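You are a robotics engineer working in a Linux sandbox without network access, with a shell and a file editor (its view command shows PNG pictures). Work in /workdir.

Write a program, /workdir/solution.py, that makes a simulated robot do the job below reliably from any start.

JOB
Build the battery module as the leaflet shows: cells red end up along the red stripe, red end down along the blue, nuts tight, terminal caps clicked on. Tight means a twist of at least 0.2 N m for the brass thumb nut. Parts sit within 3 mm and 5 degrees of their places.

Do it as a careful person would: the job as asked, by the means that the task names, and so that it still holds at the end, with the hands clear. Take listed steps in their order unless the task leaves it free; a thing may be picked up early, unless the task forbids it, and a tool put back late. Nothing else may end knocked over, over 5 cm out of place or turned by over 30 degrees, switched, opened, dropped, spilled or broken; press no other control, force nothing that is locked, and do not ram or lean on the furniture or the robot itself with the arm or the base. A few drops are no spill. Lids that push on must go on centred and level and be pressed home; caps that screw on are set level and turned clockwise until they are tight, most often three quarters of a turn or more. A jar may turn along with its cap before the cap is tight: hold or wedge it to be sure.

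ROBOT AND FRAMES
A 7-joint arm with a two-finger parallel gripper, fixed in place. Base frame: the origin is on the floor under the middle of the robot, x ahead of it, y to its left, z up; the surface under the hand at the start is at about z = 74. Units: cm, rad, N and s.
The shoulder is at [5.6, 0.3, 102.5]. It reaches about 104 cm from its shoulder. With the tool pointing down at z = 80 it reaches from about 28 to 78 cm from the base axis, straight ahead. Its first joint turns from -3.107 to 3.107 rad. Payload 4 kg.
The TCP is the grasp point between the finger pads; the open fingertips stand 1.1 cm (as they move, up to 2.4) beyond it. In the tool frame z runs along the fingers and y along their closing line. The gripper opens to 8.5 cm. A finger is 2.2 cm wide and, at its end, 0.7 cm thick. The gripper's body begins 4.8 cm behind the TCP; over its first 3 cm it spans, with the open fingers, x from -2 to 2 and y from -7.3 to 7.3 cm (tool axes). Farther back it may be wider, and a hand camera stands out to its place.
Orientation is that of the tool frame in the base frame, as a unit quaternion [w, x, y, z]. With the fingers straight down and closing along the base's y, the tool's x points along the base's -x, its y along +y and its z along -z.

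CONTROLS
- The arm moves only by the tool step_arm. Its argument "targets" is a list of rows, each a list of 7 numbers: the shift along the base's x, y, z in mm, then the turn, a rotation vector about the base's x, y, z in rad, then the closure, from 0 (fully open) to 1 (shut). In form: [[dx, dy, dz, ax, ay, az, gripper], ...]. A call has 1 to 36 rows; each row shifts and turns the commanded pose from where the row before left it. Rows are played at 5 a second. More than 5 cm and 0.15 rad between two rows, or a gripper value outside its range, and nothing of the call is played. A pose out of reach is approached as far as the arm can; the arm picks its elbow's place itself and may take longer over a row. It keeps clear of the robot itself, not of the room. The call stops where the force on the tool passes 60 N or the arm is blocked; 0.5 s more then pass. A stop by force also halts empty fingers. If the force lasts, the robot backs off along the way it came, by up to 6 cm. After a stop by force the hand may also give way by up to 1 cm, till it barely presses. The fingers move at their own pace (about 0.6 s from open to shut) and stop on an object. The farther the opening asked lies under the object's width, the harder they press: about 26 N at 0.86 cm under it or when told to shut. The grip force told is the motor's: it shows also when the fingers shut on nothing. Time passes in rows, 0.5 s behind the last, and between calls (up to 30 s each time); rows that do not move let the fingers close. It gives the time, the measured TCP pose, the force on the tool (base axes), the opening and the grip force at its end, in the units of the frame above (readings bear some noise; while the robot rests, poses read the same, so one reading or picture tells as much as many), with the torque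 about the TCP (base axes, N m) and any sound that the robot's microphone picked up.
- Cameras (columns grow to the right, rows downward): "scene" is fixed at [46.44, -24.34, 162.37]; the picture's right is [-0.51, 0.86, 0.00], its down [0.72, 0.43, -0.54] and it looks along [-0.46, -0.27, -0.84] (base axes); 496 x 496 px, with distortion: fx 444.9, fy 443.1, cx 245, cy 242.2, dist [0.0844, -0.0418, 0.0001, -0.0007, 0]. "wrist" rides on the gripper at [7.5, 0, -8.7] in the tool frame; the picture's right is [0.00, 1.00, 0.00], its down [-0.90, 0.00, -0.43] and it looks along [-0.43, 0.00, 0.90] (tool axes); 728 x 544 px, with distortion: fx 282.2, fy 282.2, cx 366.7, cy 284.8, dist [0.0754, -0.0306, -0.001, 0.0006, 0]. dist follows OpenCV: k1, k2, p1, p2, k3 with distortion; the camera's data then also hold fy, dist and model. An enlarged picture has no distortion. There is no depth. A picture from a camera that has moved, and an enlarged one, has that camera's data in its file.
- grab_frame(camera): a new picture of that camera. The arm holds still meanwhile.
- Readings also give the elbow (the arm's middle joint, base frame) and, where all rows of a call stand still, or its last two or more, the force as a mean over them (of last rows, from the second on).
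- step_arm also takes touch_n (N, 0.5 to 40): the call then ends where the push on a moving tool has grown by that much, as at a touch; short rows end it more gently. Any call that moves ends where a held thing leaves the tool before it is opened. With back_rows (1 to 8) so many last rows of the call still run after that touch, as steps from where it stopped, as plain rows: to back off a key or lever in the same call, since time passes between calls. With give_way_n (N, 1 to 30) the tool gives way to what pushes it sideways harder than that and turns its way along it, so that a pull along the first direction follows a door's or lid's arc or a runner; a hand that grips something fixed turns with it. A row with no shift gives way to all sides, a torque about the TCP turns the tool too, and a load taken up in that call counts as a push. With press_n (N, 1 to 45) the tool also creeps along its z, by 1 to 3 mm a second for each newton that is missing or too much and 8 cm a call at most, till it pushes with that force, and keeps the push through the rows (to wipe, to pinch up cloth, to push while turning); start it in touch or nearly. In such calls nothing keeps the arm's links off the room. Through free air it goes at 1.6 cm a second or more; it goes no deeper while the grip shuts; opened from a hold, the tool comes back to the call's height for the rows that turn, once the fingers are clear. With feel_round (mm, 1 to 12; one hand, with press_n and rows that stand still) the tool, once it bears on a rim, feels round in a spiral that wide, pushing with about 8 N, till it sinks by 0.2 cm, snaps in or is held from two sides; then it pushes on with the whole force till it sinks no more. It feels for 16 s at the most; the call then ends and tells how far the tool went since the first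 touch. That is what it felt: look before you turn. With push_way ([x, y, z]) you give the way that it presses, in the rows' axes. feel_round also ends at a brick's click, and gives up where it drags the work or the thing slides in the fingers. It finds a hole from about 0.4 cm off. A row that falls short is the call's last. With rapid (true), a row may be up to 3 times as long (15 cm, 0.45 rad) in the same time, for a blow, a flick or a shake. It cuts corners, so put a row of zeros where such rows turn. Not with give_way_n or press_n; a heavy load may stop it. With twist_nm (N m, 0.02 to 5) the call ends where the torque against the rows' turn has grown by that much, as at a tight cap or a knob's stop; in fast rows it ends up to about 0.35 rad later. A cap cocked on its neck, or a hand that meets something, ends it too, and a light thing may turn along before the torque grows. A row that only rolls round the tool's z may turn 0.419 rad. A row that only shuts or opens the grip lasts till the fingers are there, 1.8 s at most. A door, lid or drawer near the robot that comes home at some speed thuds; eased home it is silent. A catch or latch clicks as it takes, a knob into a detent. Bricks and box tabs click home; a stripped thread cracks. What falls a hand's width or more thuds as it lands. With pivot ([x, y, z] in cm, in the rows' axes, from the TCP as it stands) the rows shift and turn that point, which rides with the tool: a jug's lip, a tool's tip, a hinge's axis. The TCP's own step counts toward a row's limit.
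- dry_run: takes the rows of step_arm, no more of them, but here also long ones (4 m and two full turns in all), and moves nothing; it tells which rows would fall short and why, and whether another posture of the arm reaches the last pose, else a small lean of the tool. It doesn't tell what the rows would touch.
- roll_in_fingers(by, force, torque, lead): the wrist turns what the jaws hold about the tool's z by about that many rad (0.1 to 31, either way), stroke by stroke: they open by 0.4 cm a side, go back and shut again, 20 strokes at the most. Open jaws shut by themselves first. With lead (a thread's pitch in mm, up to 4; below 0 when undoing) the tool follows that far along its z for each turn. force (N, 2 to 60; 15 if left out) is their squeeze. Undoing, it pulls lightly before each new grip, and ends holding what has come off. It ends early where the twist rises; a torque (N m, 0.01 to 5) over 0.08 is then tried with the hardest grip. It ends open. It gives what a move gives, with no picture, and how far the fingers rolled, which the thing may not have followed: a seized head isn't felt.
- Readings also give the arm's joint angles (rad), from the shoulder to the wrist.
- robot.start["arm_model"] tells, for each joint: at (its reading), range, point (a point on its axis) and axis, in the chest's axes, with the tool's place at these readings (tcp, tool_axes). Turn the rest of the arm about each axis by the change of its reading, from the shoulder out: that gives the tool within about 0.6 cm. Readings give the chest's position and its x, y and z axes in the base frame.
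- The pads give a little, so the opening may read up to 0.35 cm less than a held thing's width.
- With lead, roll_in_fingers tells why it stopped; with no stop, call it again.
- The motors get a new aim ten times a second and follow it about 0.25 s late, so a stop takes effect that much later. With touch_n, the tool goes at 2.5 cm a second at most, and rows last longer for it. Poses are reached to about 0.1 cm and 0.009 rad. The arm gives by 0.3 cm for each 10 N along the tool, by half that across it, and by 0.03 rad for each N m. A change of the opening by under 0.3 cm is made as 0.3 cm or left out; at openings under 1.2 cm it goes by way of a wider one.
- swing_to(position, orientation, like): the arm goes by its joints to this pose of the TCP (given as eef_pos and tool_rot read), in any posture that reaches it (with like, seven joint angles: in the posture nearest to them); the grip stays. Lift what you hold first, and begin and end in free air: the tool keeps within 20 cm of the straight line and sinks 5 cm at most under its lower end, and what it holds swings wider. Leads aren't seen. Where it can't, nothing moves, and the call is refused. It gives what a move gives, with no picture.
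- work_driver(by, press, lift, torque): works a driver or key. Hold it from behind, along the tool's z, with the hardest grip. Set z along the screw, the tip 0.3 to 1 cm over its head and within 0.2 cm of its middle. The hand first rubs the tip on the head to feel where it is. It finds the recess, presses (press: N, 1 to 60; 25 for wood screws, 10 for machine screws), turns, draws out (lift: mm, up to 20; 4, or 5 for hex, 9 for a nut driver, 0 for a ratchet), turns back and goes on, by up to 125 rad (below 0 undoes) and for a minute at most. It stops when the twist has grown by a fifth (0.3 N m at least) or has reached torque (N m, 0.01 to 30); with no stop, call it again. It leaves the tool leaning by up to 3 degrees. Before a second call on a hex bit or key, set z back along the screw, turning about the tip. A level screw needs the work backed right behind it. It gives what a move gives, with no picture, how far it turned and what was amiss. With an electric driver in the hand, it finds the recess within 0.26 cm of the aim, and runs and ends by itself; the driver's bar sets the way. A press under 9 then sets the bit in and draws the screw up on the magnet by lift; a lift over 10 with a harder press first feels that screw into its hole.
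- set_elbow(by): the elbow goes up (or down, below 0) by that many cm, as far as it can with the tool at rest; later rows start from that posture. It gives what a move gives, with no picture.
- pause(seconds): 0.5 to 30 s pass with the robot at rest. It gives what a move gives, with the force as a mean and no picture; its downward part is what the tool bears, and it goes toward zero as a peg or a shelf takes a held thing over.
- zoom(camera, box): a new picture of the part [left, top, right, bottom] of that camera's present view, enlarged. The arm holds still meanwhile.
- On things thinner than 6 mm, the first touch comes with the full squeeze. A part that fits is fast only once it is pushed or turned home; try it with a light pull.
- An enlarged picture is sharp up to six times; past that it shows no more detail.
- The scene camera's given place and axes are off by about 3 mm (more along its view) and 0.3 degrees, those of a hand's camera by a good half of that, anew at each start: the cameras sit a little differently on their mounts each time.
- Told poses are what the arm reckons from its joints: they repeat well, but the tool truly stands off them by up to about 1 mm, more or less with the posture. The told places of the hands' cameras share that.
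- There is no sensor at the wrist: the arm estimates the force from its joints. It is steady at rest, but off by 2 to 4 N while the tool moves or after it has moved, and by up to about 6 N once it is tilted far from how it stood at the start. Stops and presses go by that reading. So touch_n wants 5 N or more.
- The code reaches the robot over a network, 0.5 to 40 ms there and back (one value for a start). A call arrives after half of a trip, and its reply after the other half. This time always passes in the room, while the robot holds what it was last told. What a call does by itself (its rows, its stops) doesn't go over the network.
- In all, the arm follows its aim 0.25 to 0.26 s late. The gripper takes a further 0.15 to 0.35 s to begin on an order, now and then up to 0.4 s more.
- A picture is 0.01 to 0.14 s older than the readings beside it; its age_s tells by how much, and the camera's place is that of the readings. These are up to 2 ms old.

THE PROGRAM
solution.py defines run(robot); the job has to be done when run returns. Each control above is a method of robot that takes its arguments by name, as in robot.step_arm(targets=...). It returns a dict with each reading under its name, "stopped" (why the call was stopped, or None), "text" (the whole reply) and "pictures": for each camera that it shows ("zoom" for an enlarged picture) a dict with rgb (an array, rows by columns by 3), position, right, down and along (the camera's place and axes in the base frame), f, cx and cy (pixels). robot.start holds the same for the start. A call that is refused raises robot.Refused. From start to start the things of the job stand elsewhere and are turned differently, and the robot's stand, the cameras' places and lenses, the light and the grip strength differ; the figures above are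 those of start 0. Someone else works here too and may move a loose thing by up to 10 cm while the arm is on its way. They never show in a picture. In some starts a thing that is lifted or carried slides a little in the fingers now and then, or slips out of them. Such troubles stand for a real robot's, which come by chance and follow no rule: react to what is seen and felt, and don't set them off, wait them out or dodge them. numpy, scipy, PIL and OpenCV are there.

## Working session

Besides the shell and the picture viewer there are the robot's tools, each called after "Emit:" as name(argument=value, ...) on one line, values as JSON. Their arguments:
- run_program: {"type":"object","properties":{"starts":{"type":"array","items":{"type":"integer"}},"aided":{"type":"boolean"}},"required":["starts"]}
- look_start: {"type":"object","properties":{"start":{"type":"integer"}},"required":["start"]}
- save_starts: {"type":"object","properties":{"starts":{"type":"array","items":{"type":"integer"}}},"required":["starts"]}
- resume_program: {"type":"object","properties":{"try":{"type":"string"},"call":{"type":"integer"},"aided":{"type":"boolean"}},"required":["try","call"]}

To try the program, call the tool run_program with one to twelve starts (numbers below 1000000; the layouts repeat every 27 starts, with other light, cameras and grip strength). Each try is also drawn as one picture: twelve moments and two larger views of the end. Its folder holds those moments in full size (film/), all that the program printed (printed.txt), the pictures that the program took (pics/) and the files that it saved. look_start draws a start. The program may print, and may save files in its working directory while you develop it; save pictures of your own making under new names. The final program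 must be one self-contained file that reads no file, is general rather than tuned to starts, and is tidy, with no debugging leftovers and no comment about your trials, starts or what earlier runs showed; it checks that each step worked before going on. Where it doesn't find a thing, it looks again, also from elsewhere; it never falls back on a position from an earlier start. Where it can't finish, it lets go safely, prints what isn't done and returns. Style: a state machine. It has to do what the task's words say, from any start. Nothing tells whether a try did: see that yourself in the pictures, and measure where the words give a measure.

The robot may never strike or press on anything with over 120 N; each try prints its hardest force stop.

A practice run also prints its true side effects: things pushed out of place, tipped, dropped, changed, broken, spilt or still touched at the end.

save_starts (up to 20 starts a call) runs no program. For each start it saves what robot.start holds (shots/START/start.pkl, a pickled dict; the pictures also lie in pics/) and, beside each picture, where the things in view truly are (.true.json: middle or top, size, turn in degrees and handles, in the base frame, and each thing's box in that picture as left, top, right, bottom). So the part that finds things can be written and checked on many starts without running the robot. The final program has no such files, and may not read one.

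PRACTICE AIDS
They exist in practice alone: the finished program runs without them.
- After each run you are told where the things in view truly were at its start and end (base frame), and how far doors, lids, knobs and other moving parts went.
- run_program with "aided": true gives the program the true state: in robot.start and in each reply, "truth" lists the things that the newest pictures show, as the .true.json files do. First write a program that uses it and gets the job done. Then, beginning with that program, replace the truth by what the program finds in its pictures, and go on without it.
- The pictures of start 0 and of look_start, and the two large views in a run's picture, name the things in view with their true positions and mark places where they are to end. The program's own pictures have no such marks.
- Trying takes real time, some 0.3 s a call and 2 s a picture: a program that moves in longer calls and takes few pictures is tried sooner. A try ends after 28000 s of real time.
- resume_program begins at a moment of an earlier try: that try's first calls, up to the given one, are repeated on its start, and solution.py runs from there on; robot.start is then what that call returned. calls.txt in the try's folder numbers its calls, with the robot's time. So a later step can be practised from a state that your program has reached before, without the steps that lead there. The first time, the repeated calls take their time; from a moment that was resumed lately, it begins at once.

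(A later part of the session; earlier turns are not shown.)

Emit:
run_program(starts=[81,82,83,84,85,86,87,88,89,91,92,93])

```text
start 81: the program ran to its end; ended at 1145 s after 459 calls; force stops 0; side effects: none; picture: runs/023_start81/film.png
truly, at the start (base frame, cm): module base middle [4.5, -67.5, 79.0], turned 171.0 degrees; cooling plate middle [6.6, -32.9, 75.3], turned 136.0 degrees; upper cell frame middle [-28.4, -57.6, 76.6], turned 14.0 degrees; clamp plate middle [-22.8, -67.8, 75.6], turned -170.0 degrees; round battery cell middle [32.5, -59.8, 77.6], turned -163.0 degrees; round battery cell middle [29.1, -60.8, 77.6], turned -163.0 degrees; round battery cell middle [25.7, -61.9, 77.6], turned -163.0 degrees; round battery cell middle [20.0, -48.4, 77.2], turned -67.0 degrees; round battery cell middle [33.9, -64.4, 77.6], turned -163.0 degrees; round battery cell middle [30.5, -65.4, 77.6], turned -163.0 degrees; round battery cell middle [27.0, -66.5, 77.6], turned -163.0 degrees; round battery cell middle [23.6, -67.5, 77.6], turned -163.0 degrees; nickel bus bar middle [-1.5, -41.9, 75.3], turned 6.0 degrees; copper bus bar middle [-12.9, -54.7, 75.3], turned -89.0 degrees; red terminal cap middle [-15.7, -29.3, 74.8], turned 151.0 degrees; black terminal cap middle [7.9, -51.7, 74.8], turned 145.0 degrees
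truly, at the end (base frame, cm): module base middle [5.7, -65.9, 79.0], turned 179.0 degrees; upper cell frame middle [5.7, -65.9, 82.6], turned -1.0 degrees; clamp plate middle [5.7, -65.9, 82.7], turned -1.0 degrees; round battery cell middle [1.8, -64.0, 78.7], turned -167.0 degrees; round battery cell middle [4.4, -64.1, 78.7], turned -121.0 degrees; round battery cell middle [1.8, -67.6, 78.7], turned -152.0 degrees; round battery cell middle [9.6, -67.8, 78.7], turned -41.0 degrees; round battery cell middle [6.9, -67.7, 78.7], turned -118.0 degrees; round battery cell middle [9.7, -64.2, 78.7], turned -136.0 degrees; round battery cell middle [7.1, -64.1, 78.7], turned -167.0 degrees; round battery cell middle [4.4, -67.7, 78.7], turned -166.0 degrees; nickel bus bar middle [5.7, -64.1, 83.3], turned 179.0 degrees; copper bus bar middle [5.7, -67.7, 83.3], turned 179.0 degrees; red terminal cap middle [3.2, -64.0, 84.4], turned -165.0 degrees; black terminal cap middle [8.3, -67.8, 84.3], turned 144.0 degrees; brass thumb nut middle [-1.9, -65.7, 83.8], turned 117.0 degrees
[92] Setback in bring: injected drop
[460] The module is built.

start 82: the program ran to its end; ended at 1335 s after 581 calls; force stops 0; side effects: none; picture: runs/023_start82/film.png
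truly, at the start (base frame, cm): module base middle [63.0, -4.3, 79.0], turned -86.0 degrees; cooling plate middle [49.1, 7.6, 75.3], turned 74.0 degrees; upper cell frame middle [44.0, -29.5, 75.6], turned -96.0 degrees; clamp plate middle [75.1, -30.7, 75.6], turned -102.0 degrees; round battery cell middle [60.9, 21.4, 77.6], turned -98.0 degrees; round battery cell middle [60.4, 17.8, 77.6], turned -98.0 degrees; round battery cell middle [59.9, 14.3, 77.6], turned -98.0 degrees; round battery cell middle [46.8, -6.3, 77.2], turned -51.0 degrees; round battery cell middle [65.6, 20.7, 77.6], turned -98.0 degrees; round battery cell middle [65.1, 17.2, 77.6], turned -98.0 degrees; round battery cell middle [64.6, 13.6, 77.6], turned -98.0 degrees; round battery cell middle [64.1, 10.0, 77.6], turned -98.0 degrees; nickel bus bar middle [56.9, -30.5, 75.3], turned -100.0 degrees; copper bus bar middle [74.1, -9.7, 75.3], turned 74.0 degrees; red terminal cap middle [57.7, -20.9, 74.8], turned 175.0 degrees; black terminal cap middle [49.5, -16.0, 74.8], turned -107.0 degrees
truly, at the end (base frame, cm): module base middle [63.0, -4.3, 79.0], turned -86.0 degrees; upper cell frame middle [63.0, -4.3, 82.6], turned -86.0 degrees; clamp plate middle [62.9, -4.3, 82.7], turned 94.0 degrees; round battery cell middle [61.3, -5.7, 78.7], turned -165.0 degrees; round battery cell middle [61.1, -3.1, 78.7], turned -102.0 degrees; round battery cell middle [64.9, -5.5, 78.7], turned -117.0 degrees; round battery cell middle [65.0, -8.1, 78.7], turned -9.0 degrees; round battery cell middle [64.7, -2.9, 78.7], turned -116.0 degrees; round battery cell middle [60.9, -0.5, 78.7], turned -162.0 degrees; round battery cell middle [61.4, -8.3, 78.7], turned -177.0 degrees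; round battery cell middle [64.5, -0.3, 78.7], turned -102.0 degrees; nickel bus bar middle [61.2, -4.4, 83.3], turned -86.0 degrees; copper bus bar middle [64.8, -4.1, 83.3], turned -86.0 degrees; red terminal cap middle [61.4, -7.0, 84.4], turned -172.0 degrees; black terminal cap middle [64.6, -1.5, 84.3], turned -58.0 degrees; brass thumb nut middle [63.5, -11.9, 83.8], turned -98.0 degrees
[150] Setback in bring: injected drop
[246] Setback in align: the part could not be lined up
[318] Setback in bring: injected drop
[391] Setback in take: the fingers closed to 4.29 cm, not on the part
[452] Setback in bring: injected drop
[519] Setback in bring: injected drop
[582] The module is built.

start 83: the program ran to its end; ended at 1476 s after 611 calls; force stops 0; side effects: none; picture: runs/023_start83/film.png
truly, at the start (base frame, cm): module base middle [45.2, -59.0, 79.0], turned 153.0 degrees; cooling plate middle [62.1, -39.8, 75.3], turned -14.0 degrees; upper cell frame middle [30.0, -70.1, 76.8], turned -143.0 degrees; clamp plate middle [35.7, -77.7, 75.6], turned -143.0 degrees; round battery cell middle [55.5, -21.6, 77.6], turned -116.0 degrees; round battery cell middle [53.9, -24.9, 77.6], turned -116.0 degrees; round battery cell middle [52.4, -28.1, 77.6], turned -116.0 degrees; round battery cell middle [28.2, -39.8, 77.2], turned 66.0 degrees; round battery cell middle [59.8, -23.7, 77.6], turned -116.0 degrees; round battery cell middle [58.3, -27.0, 77.6], turned -116.0 degrees; round battery cell middle [56.7, -30.2, 77.6], turned -116.0 degrees; round battery cell middle [55.2, -33.5, 77.6], turned -116.0 degrees; nickel bus bar middle [21.9, -33.9, 75.3], turned 173.0 degrees; copper bus bar middle [24.5, -58.3, 75.3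], turned -152.0 degrees; red terminal cap middle [11.3, -73.7, 74.8], turned -152.0 degrees; black terminal cap middle [33.1, -45.9, 74.8], turned -116.0 degrees
truly, at the end (base frame, cm): module base middle [45.3, -50.1, 79.0], turned 169.0 degrees; cooling plate middle [45.3, -50.1, 78.9], turned -11.0 degrees; upper cell frame middle [45.4, -50.1, 82.6], turned -11.0 degrees; clamp plate middle [45.4, -50.1, 82.7], turned -11.0 degrees; round battery cell middle [47.0, -48.6, 78.7], turned -176.0 degrees; round battery cell middle [49.5, -49.0, 78.7], turned -116.0 degrees; round battery cell middle [46.3, -52.1, 78.7], turned -161.0 degrees; round battery cell middle [48.8, -52.6, 78.7], turned -180.0 degrees; round battery cell middle [43.7, -51.6, 78.7], turned -161.0 degrees; round battery cell middle [44.4, -48.1, 78.7], turned -116.0 degrees; round battery cell middle [41.9, -47.6, 78.7], turned -176.0 degrees; round battery cell middle [41.2, -51.1, 78.7], turned -176.0 degrees; nickel bus bar middle [45.7, -48.3, 83.3], turned 169.0 degrees; copper bus bar middle [45.0, -51.8, 83.3], turned 169.0 degrees; red terminal cap middle [43.2, -47.8, 84.4], turned -118.0 degrees; black terminal cap middle [47.6, -52.3, 84.3], turned -141.0 degrees
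[245] Setback in bring: injected drop
[297] Setback in take: the part is not between the fingers
[312] Setback in bring: injected drop
[378] Setback in take: the fingers closed to 4.49 cm, not on the part
[392] Setback in take: the fingers closed to 4.44 cm, not on the part
[426] Setback in bring: stopped in row 1: the held thing left the tool; the commanded pose is now the measured one
[612] The module is built.

start 84: the program ran to its end; ended at 1074 s after 449 calls; force stops 0; side effects: none; picture: runs/023_start84/film.png
truly, at the start (base frame, cm): module base middle [48.4, -46.5, 79.0], turned 42.0 degrees; cooling plate middle [58.0, -50.6, 75.3], turned 35.0 degrees; upper cell frame middle [11.0, -51.8, 75.6], turned -46.0 degrees; clamp plate middle [32.8, -73.7, 75.6], turned -143.0 degrees; round battery cell middle [69.3, -27.3, 77.6], turned -121.0 degrees; round battery cell middle [67.5, -30.4, 77.6], turned -121.0 degrees; round battery cell middle [65.6, -33.5, 77.6], turned -121.0 degrees; round battery cell middle [46.8, -26.3, 77.2], turned -150.0 degrees; round battery cell middle [73.4, -29.7, 77.6], turned -121.0 degrees; round battery cell middle [71.6, -32.8, 77.6], turned -121.0 degrees; round battery cell middle [69.8, -35.9, 77.6], turned -121.0 degrees; round battery cell middle [68.0, -39.0, 77.6], turned -121.0 degrees; nickel bus bar middle [25.2, -36.8, 75.3], turned 49.0 degrees; copper bus bar middle [28.0, -44.5, 75.3], turned 35.0 degrees; red terminal cap middle [34.8, -46.4, 74.8], turned 60.0 degrees; black terminal cap middle [40.4, -42.5, 74.8], turned -79.0 degrees
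truly, at the end (base frame, cm): module base middle [48.4, -46.5, 79.0], turned 42.0 degrees; upper cell frame middle [48.4, -46.5, 82.6], turned -138.0 degrees; clamp plate middle [48.4, -46.5, 82.7], turned 42.0 degrees; round battery cell middle [46.7, -50.4, 78.7], turned -124.0 degrees; round battery cell middle [48.6, -48.7, 78.7], turned -78.0 degrees; round battery cell middle [44.3, -47.7, 78.7], turned -108.0 degrees; copper bus bar middle [47.2, -45.1, 83.3], turned 42.0 degrees; red terminal cap middle [51.6, -46.1, 84.4], turned 117.0 degrees; black terminal cap middle [45.3, -46.9, 84.3], turned -37.0 degrees; brass thumb nut middle [54.1, -41.4, 83.8], turned 162.0 degrees; brass thumb nut middle [42.7, -51.5, 83.8], turned 16.0 degrees; battery module leaflet middle [71.3, -62.7, 87.3], turned -130.0 degrees; graded cell holder middle [68.6, -33.1, 75.2], turned -120.0 degrees; plate rest middle [29.8, -69.7, 74.6], turned -143.0 degrees
[239] Setback in insert: the part does not go in
[450] The module is built.

start 85: the program ran to its end; ended at 1531 s after 652 calls; force stops 0; side effects: none; picture: runs/023_start85/film.png
truly, at the start (base frame, cm): module base middle [41.5, -53.8, 79.0], turned 48.0 degrees; cooling plate middle [15.5, -50.4, 75.3], turned 36.0 degrees; upper cell frame middle [24.4, -70.3, 76.8], turned 43.0 degrees; clamp plate middle [31.0, -76.0, 75.6], turned -130.0 degrees; round battery cell middle [67.8, -31.2, 77.6], turned -158.0 degrees; round battery cell middle [64.4, -32.6, 77.6], turned -158.0 degrees; round battery cell middle [61.1, -33.9, 77.6], turned -158.0 degrees; round battery cell middle [41.1, -27.1, 77.2], turned -16.0 degrees; round battery cell middle [69.6, -35.7, 77.6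], turned -158.0 degrees; round battery cell middle [66.2, -37.0, 77.6], turned -158.0 degrees; round battery cell middle [62.9, -38.4, 77.6], turned -158.0 degrees; round battery cell middle [59.5, -39.7, 77.6], turned -158.0 degrees; nickel bus bar middle [25.7, -41.3, 75.3], turned 24.0 degrees; copper bus bar middle [13.1, -60.4, 75.3], turned 141.0 degrees; red terminal cap middle [23.0, -58.6, 74.8], turned -127.0 degrees; black terminal cap middle [28.0, -52.0, 74.8], turned -5.0 degrees
truly, at the end (base frame, cm): module base middle [41.5, -53.8, 79.0], turned 48.0 degrees; cooling plate middle [41.5, -53.8, 78.9], turned -131.0 degrees; upper cell frame middle [41.5, -53.8, 82.6], turned 48.0 degrees; clamp plate middle [41.5, -53.8, 83.2], turned -132.0 degrees; round battery cell middle [42.0, -56.0, 78.7], turned 153.0 degrees; round battery cell middle [41.0, -51.7, 78.7], turned -162.0 degrees; round battery cell middle [37.6, -55.5, 78.7], turned -145.0 degrees; round battery cell middle [39.3, -53.6, 78.7], turned 78.0 degrees; round battery cell middle [45.4, -52.1, 78.7], turned 62.0 degrees; round battery cell middle [42.8, -49.7, 78.7], turned -131.0 degrees; nickel bus bar middle [42.8, -55.0, 83.5], turned 48.0 degrees; copper bus bar middle [40.2, -52.6, 83.5], turned 48.0 degrees; red terminal cap middle [23.0, -58.6, 74.8], turned -127.0 degrees; black terminal cap middle [28.0, -52.0, 74.8], turned -5.0 degrees; brass thumb nut middle [36.4, -59.5, 83.6], turned -11.0 degrees; brass thumb nut middle [44.5, -48.6, 84.9], turned -133.0 degrees
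[152] Setback in bring: injected drop
[301] Setback in bring: injected drop
[355] Setback in bring: injected drop
[390] Setback in bring: the part has shifted in the fingers
[430] Setback in bring: injected drop
[498] Setback in tighten: the fingers met something on the way down
[508] Setback in tighten: the fingers met something on the way down
[518] Setback in tighten: the fingers met something on the way down
[528] Setback in tighten: the fingers met something on the way down
[538] Setback in tighten: the fingers met something on the way down
[551] Setback in tighten: the nut did not come tight
[562] Setback in tighten: the fingers met something on the way down
[572] Setback in tighten: the fingers met something on the way down
[582] Setback in tighten: the fingers met something on the way down
[592] Setback in tighten: the fingers met something on the way down
[602] Setback in tighten: the fingers met something on the way down
[612] Setback in tighten: the fingers met something on the way down
[622] Setback in tighten: the fingers met something on the way down
[632] Setback in tighten: the fingers met something on the way down
[642] Setback in tighten: the fingers met something on the way down
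[652] Setback in tighten: the fingers met something on the way down
[653] Not done: tightening of the first nut, red cap, black cap

start 86: the program ran to its end; ended at 1144 s after 449 calls; force stops 0; side effects: none; picture: runs/023_start86/film.png
truly, at the start (base frame, cm): module base middle [66.7, -9.9, 79.0], turned -171.0 degrees; cooling plate middle [70.8, 22.3, 75.3], turned -63.0 degrees; upper cell frame middle [64.3, -36.2, 76.8], turned -82.0 degrees; clamp plate middle [74.2, -35.0, 75.6], turned -99.0 degrees; round battery cell middle [63.4, 12.6, 77.6], turned -106.0 degrees; round battery cell middle [62.5, 9.1, 77.6], turned -106.0 degrees; round battery cell middle [61.5, 5.7, 77.6], turned -106.0 degrees; round battery cell middle [42.0, 12.4, 77.2], turned -74.0 degrees; round battery cell middle [68.1, 11.3, 77.6], turned -106.0 degrees; round battery cell middle [67.1, 7.8, 77.6], turned -106.0 degrees; round battery cell middle [66.1, 4.4, 77.6], turned -106.0 degrees; round battery cell middle [65.1, 0.9, 77.6], turned -106.0 degrees; nickel bus bar middle [45.5, -17.8, 75.3], turned 9.0 degrees; copper bus bar middle [53.8, -29.2, 75.3], turned -96.0 degrees; red terminal cap middle [43.2, -26.0, 74.8], turned -162.0 degrees; black terminal cap middle [49.8, -4.8, 74.8], turned -86.0 degrees
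truly, at the end (base frame, cm): module base middle [66.7, -9.9, 79.0], turned -171.0 degrees; upper cell frame middle [66.7, -9.9, 82.6], turned -171.0 degrees; clamp plate middle [66.6, -9.9, 82.7], turned 10.0 degrees; round battery cell middle [65.7, -11.9, 78.7], turned -141.0 degrees; round battery cell middle [70.8, -11.0, 78.7], turned -145.0 degrees; round battery cell middle [68.2, -11.5, 78.7], turned -153.0 degrees; round battery cell middle [63.1, -12.4, 78.7], turned -171.0 degrees; nickel bus bar middle [66.4, -8.1, 83.3], turned -171.0 degrees; copper bus bar middle [67.0, -11.7, 83.3], turned -171.0 degrees; red terminal cap middle [63.8, -8.6, 84.3], turned -108.0 degrees; black terminal cap middle [69.6, -11.3, 84.3], turned -107.0 degrees; brass thumb nut middle [59.2, -11.2, 83.8], turned -68.0 degrees; brass thumb nut middle [74.2, -8.7, 83.8], turned 154.0 degrees; graded cell holder middle [64.3, 6.8, 75.2], turned -106.0 degrees; battery module leaflet middle [93.2, -0.3, 87.3], turned -91.0 degrees; plate rest middle [69.3, -34.2, 74.6], turned -99.0 degrees
[62] Setback in bring: injected drop
[450] The module is built.

start 87: the program ran to its end; ended at 1470 s after 597 calls; force stops 0; side effects: none; picture: runs/023_start87/film.png
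truly, at the start (base frame, cm): module base middle [53.1, -47.5, 79.0], turned 55.0 degrees; cooling plate middle [42.9, -22.8, 75.3], turned -144.0 degrees; upper cell frame middle [34.3, -63.3, 76.8], turned -139.0 degrees; clamp plate middle [40.5, -70.5, 75.6], turned -139.0 degrees; round battery cell middle [63.0, -21.6, 77.6], turned -132.0 degrees; round battery cell middle [60.6, -24.2, 77.6], turned -132.0 degrees; round battery cell middle [58.2, -26.9, 77.6], turned -132.0 degrees; round battery cell middle [49.5, -27.9, 77.2], turned 4.0 degrees; round battery cell middle [66.6, -24.8, 77.6], turned -132.0 degrees; round battery cell middle [64.2, -27.4, 77.6], turned -132.0 degrees; round battery cell middle [61.8, -30.1, 77.6], turned -132.0 degrees; round battery cell middle [59.4, -32.8, 77.6], turned -132.0 degrees; nickel bus bar middle [29.4, -37.2, 75.3], turned 69.0 degrees; copper bus bar middle [25.2, -55.7, 75.3], turned 165.0 degrees; red terminal cap middle [37.0, -44.9, 74.8], turned -152.0 degrees; black terminal cap middle [38.1, -38.0, 74.8], turned -32.0 degrees
truly, at the end (base frame, cm): module base middle [51.8, -46.3, 79.0], turned 56.0 degrees; cooling plate middle [51.8, -46.3, 78.9], turned 56.0 degrees; upper cell frame middle [51.8, -46.3, 82.6], turned -124.0 degrees; clamp plate middle [51.8, -46.4, 82.7], turned -125.0 degrees; round battery cell middle [51.1, -44.2, 78.7], turned -155.0 degrees; round battery cell middle [49.6, -46.4, 78.7], turned -142.0 degrees; round battery cell middle [51.1, -50.6, 78.7], turned 49.0 degrees; round battery cell middle [48.1, -48.5, 78.7], turned -171.0 degrees; round battery cell middle [52.5, -42.1, 78.7], turned -125.0 degrees; copper bus bar middle [50.3, -45.3, 83.3], turned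 55.0 degrees; red terminal cap middle [54.8, -45.2, 84.4], turned 173.0 degrees; black terminal cap middle [48.9, -47.5, 84.3], turned -22.0 degrees; brass thumb nut middle [56.1, -40.0, 83.8], turned -148.0 degrees; brass thumb nut middle [47.5, -52.6, 83.8], turned 66.0 degrees; plate rest middle [37.2, -66.6, 74.6], turned -139.0 degrees; graded cell holder middle [61.2, -27.2, 75.2], turned -132.0 degrees
[72] Setback in bring: injected drop
[368] Setback in take: stopped in row 3: the held thing left the tool; the commanded pose is now the measured one
[429] Setback in bring: injected drop
[485] Setback in bring: injected drop
[598] The module is built.

start 88: the program ran to its end; ended at 1378 s after 542 calls; force stops 0; side effects: none; picture: runs/023_start88/film.png
truly, at the start (base frame, cm): module base middle [65.3, -14.6, 79.0], turned -161.0 degrees; cooling plate middle [54.9, 7.7, 75.3], turned 89.0 degrees; upper cell frame middle [59.8, -40.8, 76.6], turned 55.0 degrees; clamp plate middle [72.2, -36.3, 75.6], turned -86.0 degrees; round battery cell middle [64.4, 22.2, 77.6], turned -114.0 degrees; round battery cell middle [63.0, 18.9, 77.6], turned -114.0 degrees; round battery cell middle [61.5, 15.6, 77.6], turned -114.0 degrees; round battery cell middle [50.2, 10.7, 77.2], turned 38.0 degrees; round battery cell middle [68.8, 20.2, 77.6], turned -114.0 degrees; round battery cell middle [67.4, 16.9, 77.6], turned -114.0 degrees; round battery cell middle [65.9, 13.6, 77.6], turned -114.0 degrees; round battery cell middle [64.4, 10.4, 77.6], turned -114.0 degrees; nickel bus bar middle [43.0, -44.1, 75.3], turned 47.0 degrees; copper bus bar middle [44.2, -5.1, 75.3], turned -67.0 degrees; red terminal cap middle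 [60.8, -26.7, 74.8], turned -97.0 degrees; black terminal cap middle [41.2, -13.4, 74.8], turned 153.0 degrees
truly, at the end (base frame, cm): module base middle [65.3, -14.6, 79.0], turned -161.0 degrees; cooling plate middle [65.3, -14.6, 78.9], turned 19.0 degrees; upper cell frame middle [65.3, -14.6, 82.6], turned 19.0 degrees; clamp plate middle [65.3, -14.6, 82.7], turned 19.0 degrees; round battery cell middle [66.0, -12.5, 78.7], turned -161.0 degrees; round battery cell middle [68.4, -11.7, 78.7], turned -116.0 degrees; round battery cell middle [69.6, -15.1, 78.7], turned 105.0 degrees; round battery cell middle [67.1, -15.9, 78.7], turned -6.0 degrees; round battery cell middle [64.7, -16.8, 78.7], turned -131.0 degrees; round battery cell middle [63.5, -13.4, 78.7], turned -101.0 degrees; round battery cell middle [61.0, -14.2, 78.7], turned -162.0 degrees; round battery cell middle [62.2, -17.6, 78.7], turned -162.0 degrees; nickel bus bar middle [64.8, -12.9, 83.3], turned -161.0 degrees; copper bus bar middle [65.9, -16.3, 83.3], turned -161.0 degrees; red terminal cap middle [62.3, -13.7, 84.4], turned -20.0 degrees; black terminal cap middle [68.4, -15.5, 84.3], turned 157.0 degrees
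[101] Setback in bring: injected drop
[314] Setback in bring: injected drop
[482] Setback in bring: injected drop
[543] The module is built.

start 89: the program ran to its end; ended at 1833 s after 526 calls; force stops 0; side effects: none; picture: runs/023_start89/film.png
truly, at the start (base frame, cm): module base middle [53.2, -12.2, 79.0], turned 74.0 degrees; cooling plate middle [78.1, -37.0, 75.3], turned 42.0 degrees; upper cell frame middle [47.4, -49.9, 75.6], turned 109.0 degrees; clamp plate middle [37.6, -65.4, 75.6], turned -138.0 degrees; round battery cell middle [62.6, -24.7, 77.6], turned -131.0 degrees; round battery cell middle [60.2, -27.4, 77.6], turned -131.0 degrees; round battery cell middle [57.9, -30.1, 77.6], turned -131.0 degrees; round battery cell middle [60.5, -42.8, 77.2], turned 77.0 degrees; round battery cell middle [66.2, -27.8, 77.6], turned -131.0 degrees; round battery cell middle [63.9, -30.6, 77.6], turned -131.0 degrees; round battery cell middle [61.5, -33.3, 77.6], turned -131.0 degrees; round battery cell middle [59.1, -36.0, 77.6], turned -131.0 degrees; nickel bus bar middle [33.9, -36.9, 75.3], turned 134.0 degrees; copper bus bar middle [46.4, -33.8, 75.3], turned 47.0 degrees; red terminal cap middle [22.5, -50.2, 74.8], turned 148.0 degrees; black terminal cap middle [41.3, -48.1, 74.8], turned -116.0 degrees
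truly, at the end (base frame, cm): module base middle [53.2, -12.2, 79.0], turned 74.0 degrees; upper cell frame middle [53.2, -12.3, 82.6], turned 74.0 degrees; clamp plate middle [53.2, -12.3, 82.7], turned -106.0 degrees; round battery cell middle [51.1, -13.0, 78.7], turned -107.0 degrees; round battery cell middle [52.5, -8.0, 78.7], turned -69.0 degrees; round battery cell middle [51.8, -10.5, 78.7], turned -106.0 degrees; round battery cell middle [53.9, -16.5, 78.7], turned -106.0 degrees; round battery cell middle [50.4, -15.5, 78.7], turned -106.0 degrees; copper bus bar middle [51.5, -11.8, 83.3], turned 74.0 degrees; red terminal cap middle [55.7, -10.3, 84.4], turned -107.0 degrees; black terminal cap middle [50.8, -14.3, 84.3], turned -100.0 degrees; brass thumb nut middle [55.3, -4.9, 83.8], turned -23.0 degrees; brass thumb nut middle [51.1, -19.5, 83.8], turned -95.0 degrees; graded cell holder middle [60.9, -30.3, 75.2], turned -131.0 degrees
[230] Setback in take: the part is not between the fingers
[305] Setback in take: the fingers closed to 4.43 cm, not on the part
[321] Setback in take: the fingers closed to 4.43 cm, not on the part
[337] Setback in take: the fingers closed to 4.47 cm, not on the part
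[426] Setback in tighten: the nut did not come tight
[441] Setback in tighten: the nut did not come tight
[456] Setback in tighten: the nut did not come tight
[527] The module is built.

start 91: the program ran to its end; ended at 974 s after 384 calls; force stops 0; side effects: none; picture: runs/023_start91/film.png
truly, at the start (base frame, cm): module base middle [44.0, -60.0, 79.0], turned 78.0 degrees; cooling plate middle [73.6, -37.4, 75.3], turned 124.0 degrees; upper cell frame middle [18.7, -72.9, 76.3], turned -113.0 degrees; clamp plate middle [30.7, -82.7, 75.6], turned -126.0 degrees; round battery cell middle [61.0, -37.6, 77.6], turned -156.0 degrees; round battery cell middle [57.7, -39.1, 77.6], turned -156.0 degrees; round battery cell middle [54.4, -40.5, 77.6], turned -156.0 degrees; round battery cell middle [35.8, -40.0, 77.2], turned -180.0 degrees; round battery cell middle [62.9, -42.0, 77.6], turned -156.0 degrees; round battery cell middle [59.7, -43.4, 77.6], turned -156.0 degrees; round battery cell middle [56.4, -44.9, 77.6], turned -156.0 degrees; round battery cell middle [53.1, -46.4, 77.6], turned -156.0 degrees; nickel bus bar middle [3.9, -67.5, 75.3], turned 0.0 degrees; copper bus bar middle [8.9, -56.4, 75.3], turned -173.0 degrees; red terminal cap middle [21.9, -42.1, 74.8], turned -29.0 degrees; black terminal cap middle [36.4, -45.8, 74.8], turned -147.0 degrees
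truly, at the end (base frame, cm): module base middle [40.3, -54.9, 79.0], turned 61.0 degrees; cooling plate middle [40.3, -54.9, 78.9], turned 60.0 degrees; upper cell frame middle [50.1, -60.5, 75.6], turned -123.0 degrees; clamp plate middle [30.7, -82.7, 75.6], turned -126.0 degrees; round battery cell middle [43.8, -52.4, 78.7], turned -134.0 degrees; round battery cell middle [42.5, -54.7, 78.7], turned -179.0 degrees; round battery cell middle [39.4, -52.9, 78.7], turned -149.0 degrees; round battery cell middle [36.8, -57.5, 78.7], turned 33.0 degrees; round battery cell middle [38.1, -55.2, 78.7], turned 91.0 degrees; round battery cell middle [40.0, -59.2, 78.7], turned 169.0 degrees; round battery cell middle [41.3, -56.9, 78.7], turned -134.0 degrees; round battery cell middle [40.6, -50.7, 78.7], turned -134.0 degrees; nickel bus bar middle [3.9, -67.5, 75.3], turned 0.0 degrees; copper bus bar middle [8.9, -56.4, 75.3], turned -173.0 degrees; red terminal cap middle [21.9, -42.1, 74.8], turned -29.0 degrees; black terminal cap middle [36.4, -45.8, 74.8], turned -147.0 degrees
[219] Setback in bring: injected drop
[269] Setback in bring: injected drop
[279] Setback in take: the fingers met something on the way down
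[290] Setback in take: the fingers met something on the way down
[301] Setback in take: the fingers met something on the way down
[312] Setback in take: the fingers met something on the way down
[323] Setback in take: the fingers met something on the way down
[334] Setback in take: the fingers met something on the way down
[345] Setback in take: the fingers met something on the way down
[356] Setback in take: the fingers met something on the way down
[373] Setback in take: the fingers met something on the way down
[384] Setback in take: the fingers met something on the way down
[385] Not done: upper frame, copper bus bar, nickel bus bar, clamp plate, first nut, second nut, tightening of the second nut, tightening of the first nut,

start 92: the program ran to its end; ended at 1351 s after 539 calls; force stops 0; side effects: none; picture: runs/023_start92/film.png
truly, at the start (base frame, cm): module base middle [44.2, -53.0, 79.0], turned -141.0 degrees; cooling plate middle [39.4, -25.1, 75.3], turned 118.0 degrees; upper cell frame middle [27.5, -72.6, 76.8], turned -132.0 degrees; clamp plate middle [34.6, -78.9, 75.6], turned -132.0 degrees; round battery cell middle [68.2, -29.8, 77.6], turned -168.0 degrees; round battery cell middle [64.7, -30.6, 77.6], turned -168.0 degrees; round battery cell middle [61.2, -31.3, 77.6], turned -168.0 degrees; round battery cell middle [26.8, -49.4, 77.2], turned -124.0 degrees; round battery cell middle [69.2, -34.5, 77.6], turned -168.0 degrees; round battery cell middle [65.7, -35.3, 77.6], turned -168.0 degrees; round battery cell middle [62.2, -36.0, 77.6], turned -168.0 degrees; round battery cell middle [58.7, -36.8, 77.6], turned -168.0 degrees; nickel bus bar middle [9.4, -65.9, 75.3], turned 58.0 degrees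; copper bus bar middle [53.8, -59.7, 75.3], turned 69.0 degrees; red terminal cap middle [16.9, -58.0, 74.8], turned 106.0 degrees; black terminal cap middle [16.0, -53.6, 74.8], turned 22.0 degrees
truly, at the end (base frame, cm): module base middle [44.2, -53.0, 79.0], turned -141.0 degrees; upper cell frame middle [44.2, -53.0, 82.6], turned -141.0 degrees; clamp plate middle [44.2, -52.9, 82.7], turned -141.0 degrees; round battery cell middle [42.0, -52.4, 78.7], turned 128.0 degrees; round battery cell middle [44.1, -50.7, 78.7], turned -171.0 degrees; round battery cell middle [48.3, -51.9, 78.7], turned 69.0 degrees; round battery cell middle [42.3, -56.8, 78.7], turned 87.0 degrees; round battery cell middle [44.3, -55.2, 78.7], turned 69.0 degrees; round battery cell middle [40.0, -54.0, 78.7], turned 144.0 degrees; round battery cell middle [46.1, -49.1, 78.7], turned 39.0 degrees; round battery cell middle [46.3, -53.6, 78.7], turned -156.0 degrees; nickel bus bar middle [43.1, -51.6, 83.3], turned -141.0 degrees; copper bus bar middle [45.3, -54.3, 83.3], turned -141.0 degrees; red terminal cap middle [41.1, -53.2, 84.4], turned 159.0 degrees; black terminal cap middle [47.4, -52.7, 84.3], turned 31.0 degrees; brass thumb nut middle [38.3, -57.7, 83.8], turned 148.0 degrees
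[25] Setback in bring: injected drop
[217] Setback in take: the fingers met something on the way down
[430] Setback in take: the part is not between the fingers
[480] Setback in tighten: the nut did not come tight
[540] The module is built.

start 93: the program ran to its end; ended at 1149 s after 452 calls; force stops 0; side effects: none; picture: runs/023_start93/film.png
truly, at the start (base frame, cm): module base middle [68.4, 1.9, 79.0], turned 109.0 degrees; cooling plate middle [37.7, 16.6, 75.3], turned -90.0 degrees; upper cell frame middle [44.2, -7.1, 75.6], turned 104.0 degrees; clamp plate middle [71.7, -21.1, 75.6], turned -91.0 degrees; round battery cell middle [63.5, 34.4, 77.6], turned -116.0 degrees; round battery cell middle [61.9, 31.2, 77.6], turned -116.0 degrees; round battery cell middle [60.3, 27.9, 77.6], turned -116.0 degrees; round battery cell middle [46.4, 18.4, 77.2], turned -169.0 degrees; round battery cell middle [67.8, 32.3, 77.6], turned -116.0 degrees; round battery cell middle [66.2, 29.1, 77.6], turned -116.0 degrees; round battery cell middle [64.6, 25.8, 77.6], turned -116.0 degrees; round battery cell middle [63.0, 22.6, 77.6], turned -116.0 degrees; nickel bus bar middle [44.8, -20.9, 75.3], turned 9.0 degrees; copper bus bar middle [57.2, -31.0, 75.3], turned 176.0 degrees; red terminal cap middle [55.6, -11.5, 74.8], turned -112.0 degrees; black terminal cap middle [56.2, -2.1, 74.8], turned 132.0 degrees
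truly, at the end (base frame, cm): module base middle [68.5, 1.9, 79.0], turned 109.0 degrees; upper cell frame middle [68.5, 1.9, 82.6], turned 109.0 degrees; clamp plate middle [68.5, 1.9, 82.7], turned 109.0 degrees; round battery cell middle [71.5, -1.2, 78.7], turned -153.0 degrees; copper bus bar middle [66.8, 1.3, 83.3], turned 109.0 degrees; red terminal cap middle [69.4, 4.9, 84.4], turned -18.0 degrees; black terminal cap middle [67.6, -1.1, 84.3], turned -165.0 degrees; brass thumb nut middle [66.0, 9.1, 83.8], turned 118.0 degrees; brass thumb nut middle [70.9, -5.3, 83.8], turned 160.0 degrees; battery module leaflet middle [90.5, 0.9, 87.3], turned -85.0 degrees; plate rest middle [66.7, -21.0, 74.6], turned -91.0 degrees; graded cell holder middle [63.2, 28.5, 75.2], turned -116.0 degrees
[226] Setback in bring: stopped in row 1: the held thing left the tool; the commanded pose is now the measured one
[319] Setback in take: stopped in row 3: the held thing left the tool; the commanded pose is now the measured one
[453] The module is built.
```

```bash
cd /workdir && wc -l src/* && ls runs | tail -20
```

```text
   235 src/10_core.py
   361 src/20_shapes.py
   391 src/30_vision.py
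   411 src/40_world.py
   223 src/50_arm.py
   492 src/60_plan.py
   718 src/70_job.py
  2831 total
019_start59
019_start60
019_start62
019_start63
019_start64
020_start59
021_start59
022_start59
023_start81
023_start82
023_start83
023_start84
023_start85
023_start86
023_start87
023_start88
023_start89
023_start91
023_start92
023_start93
```

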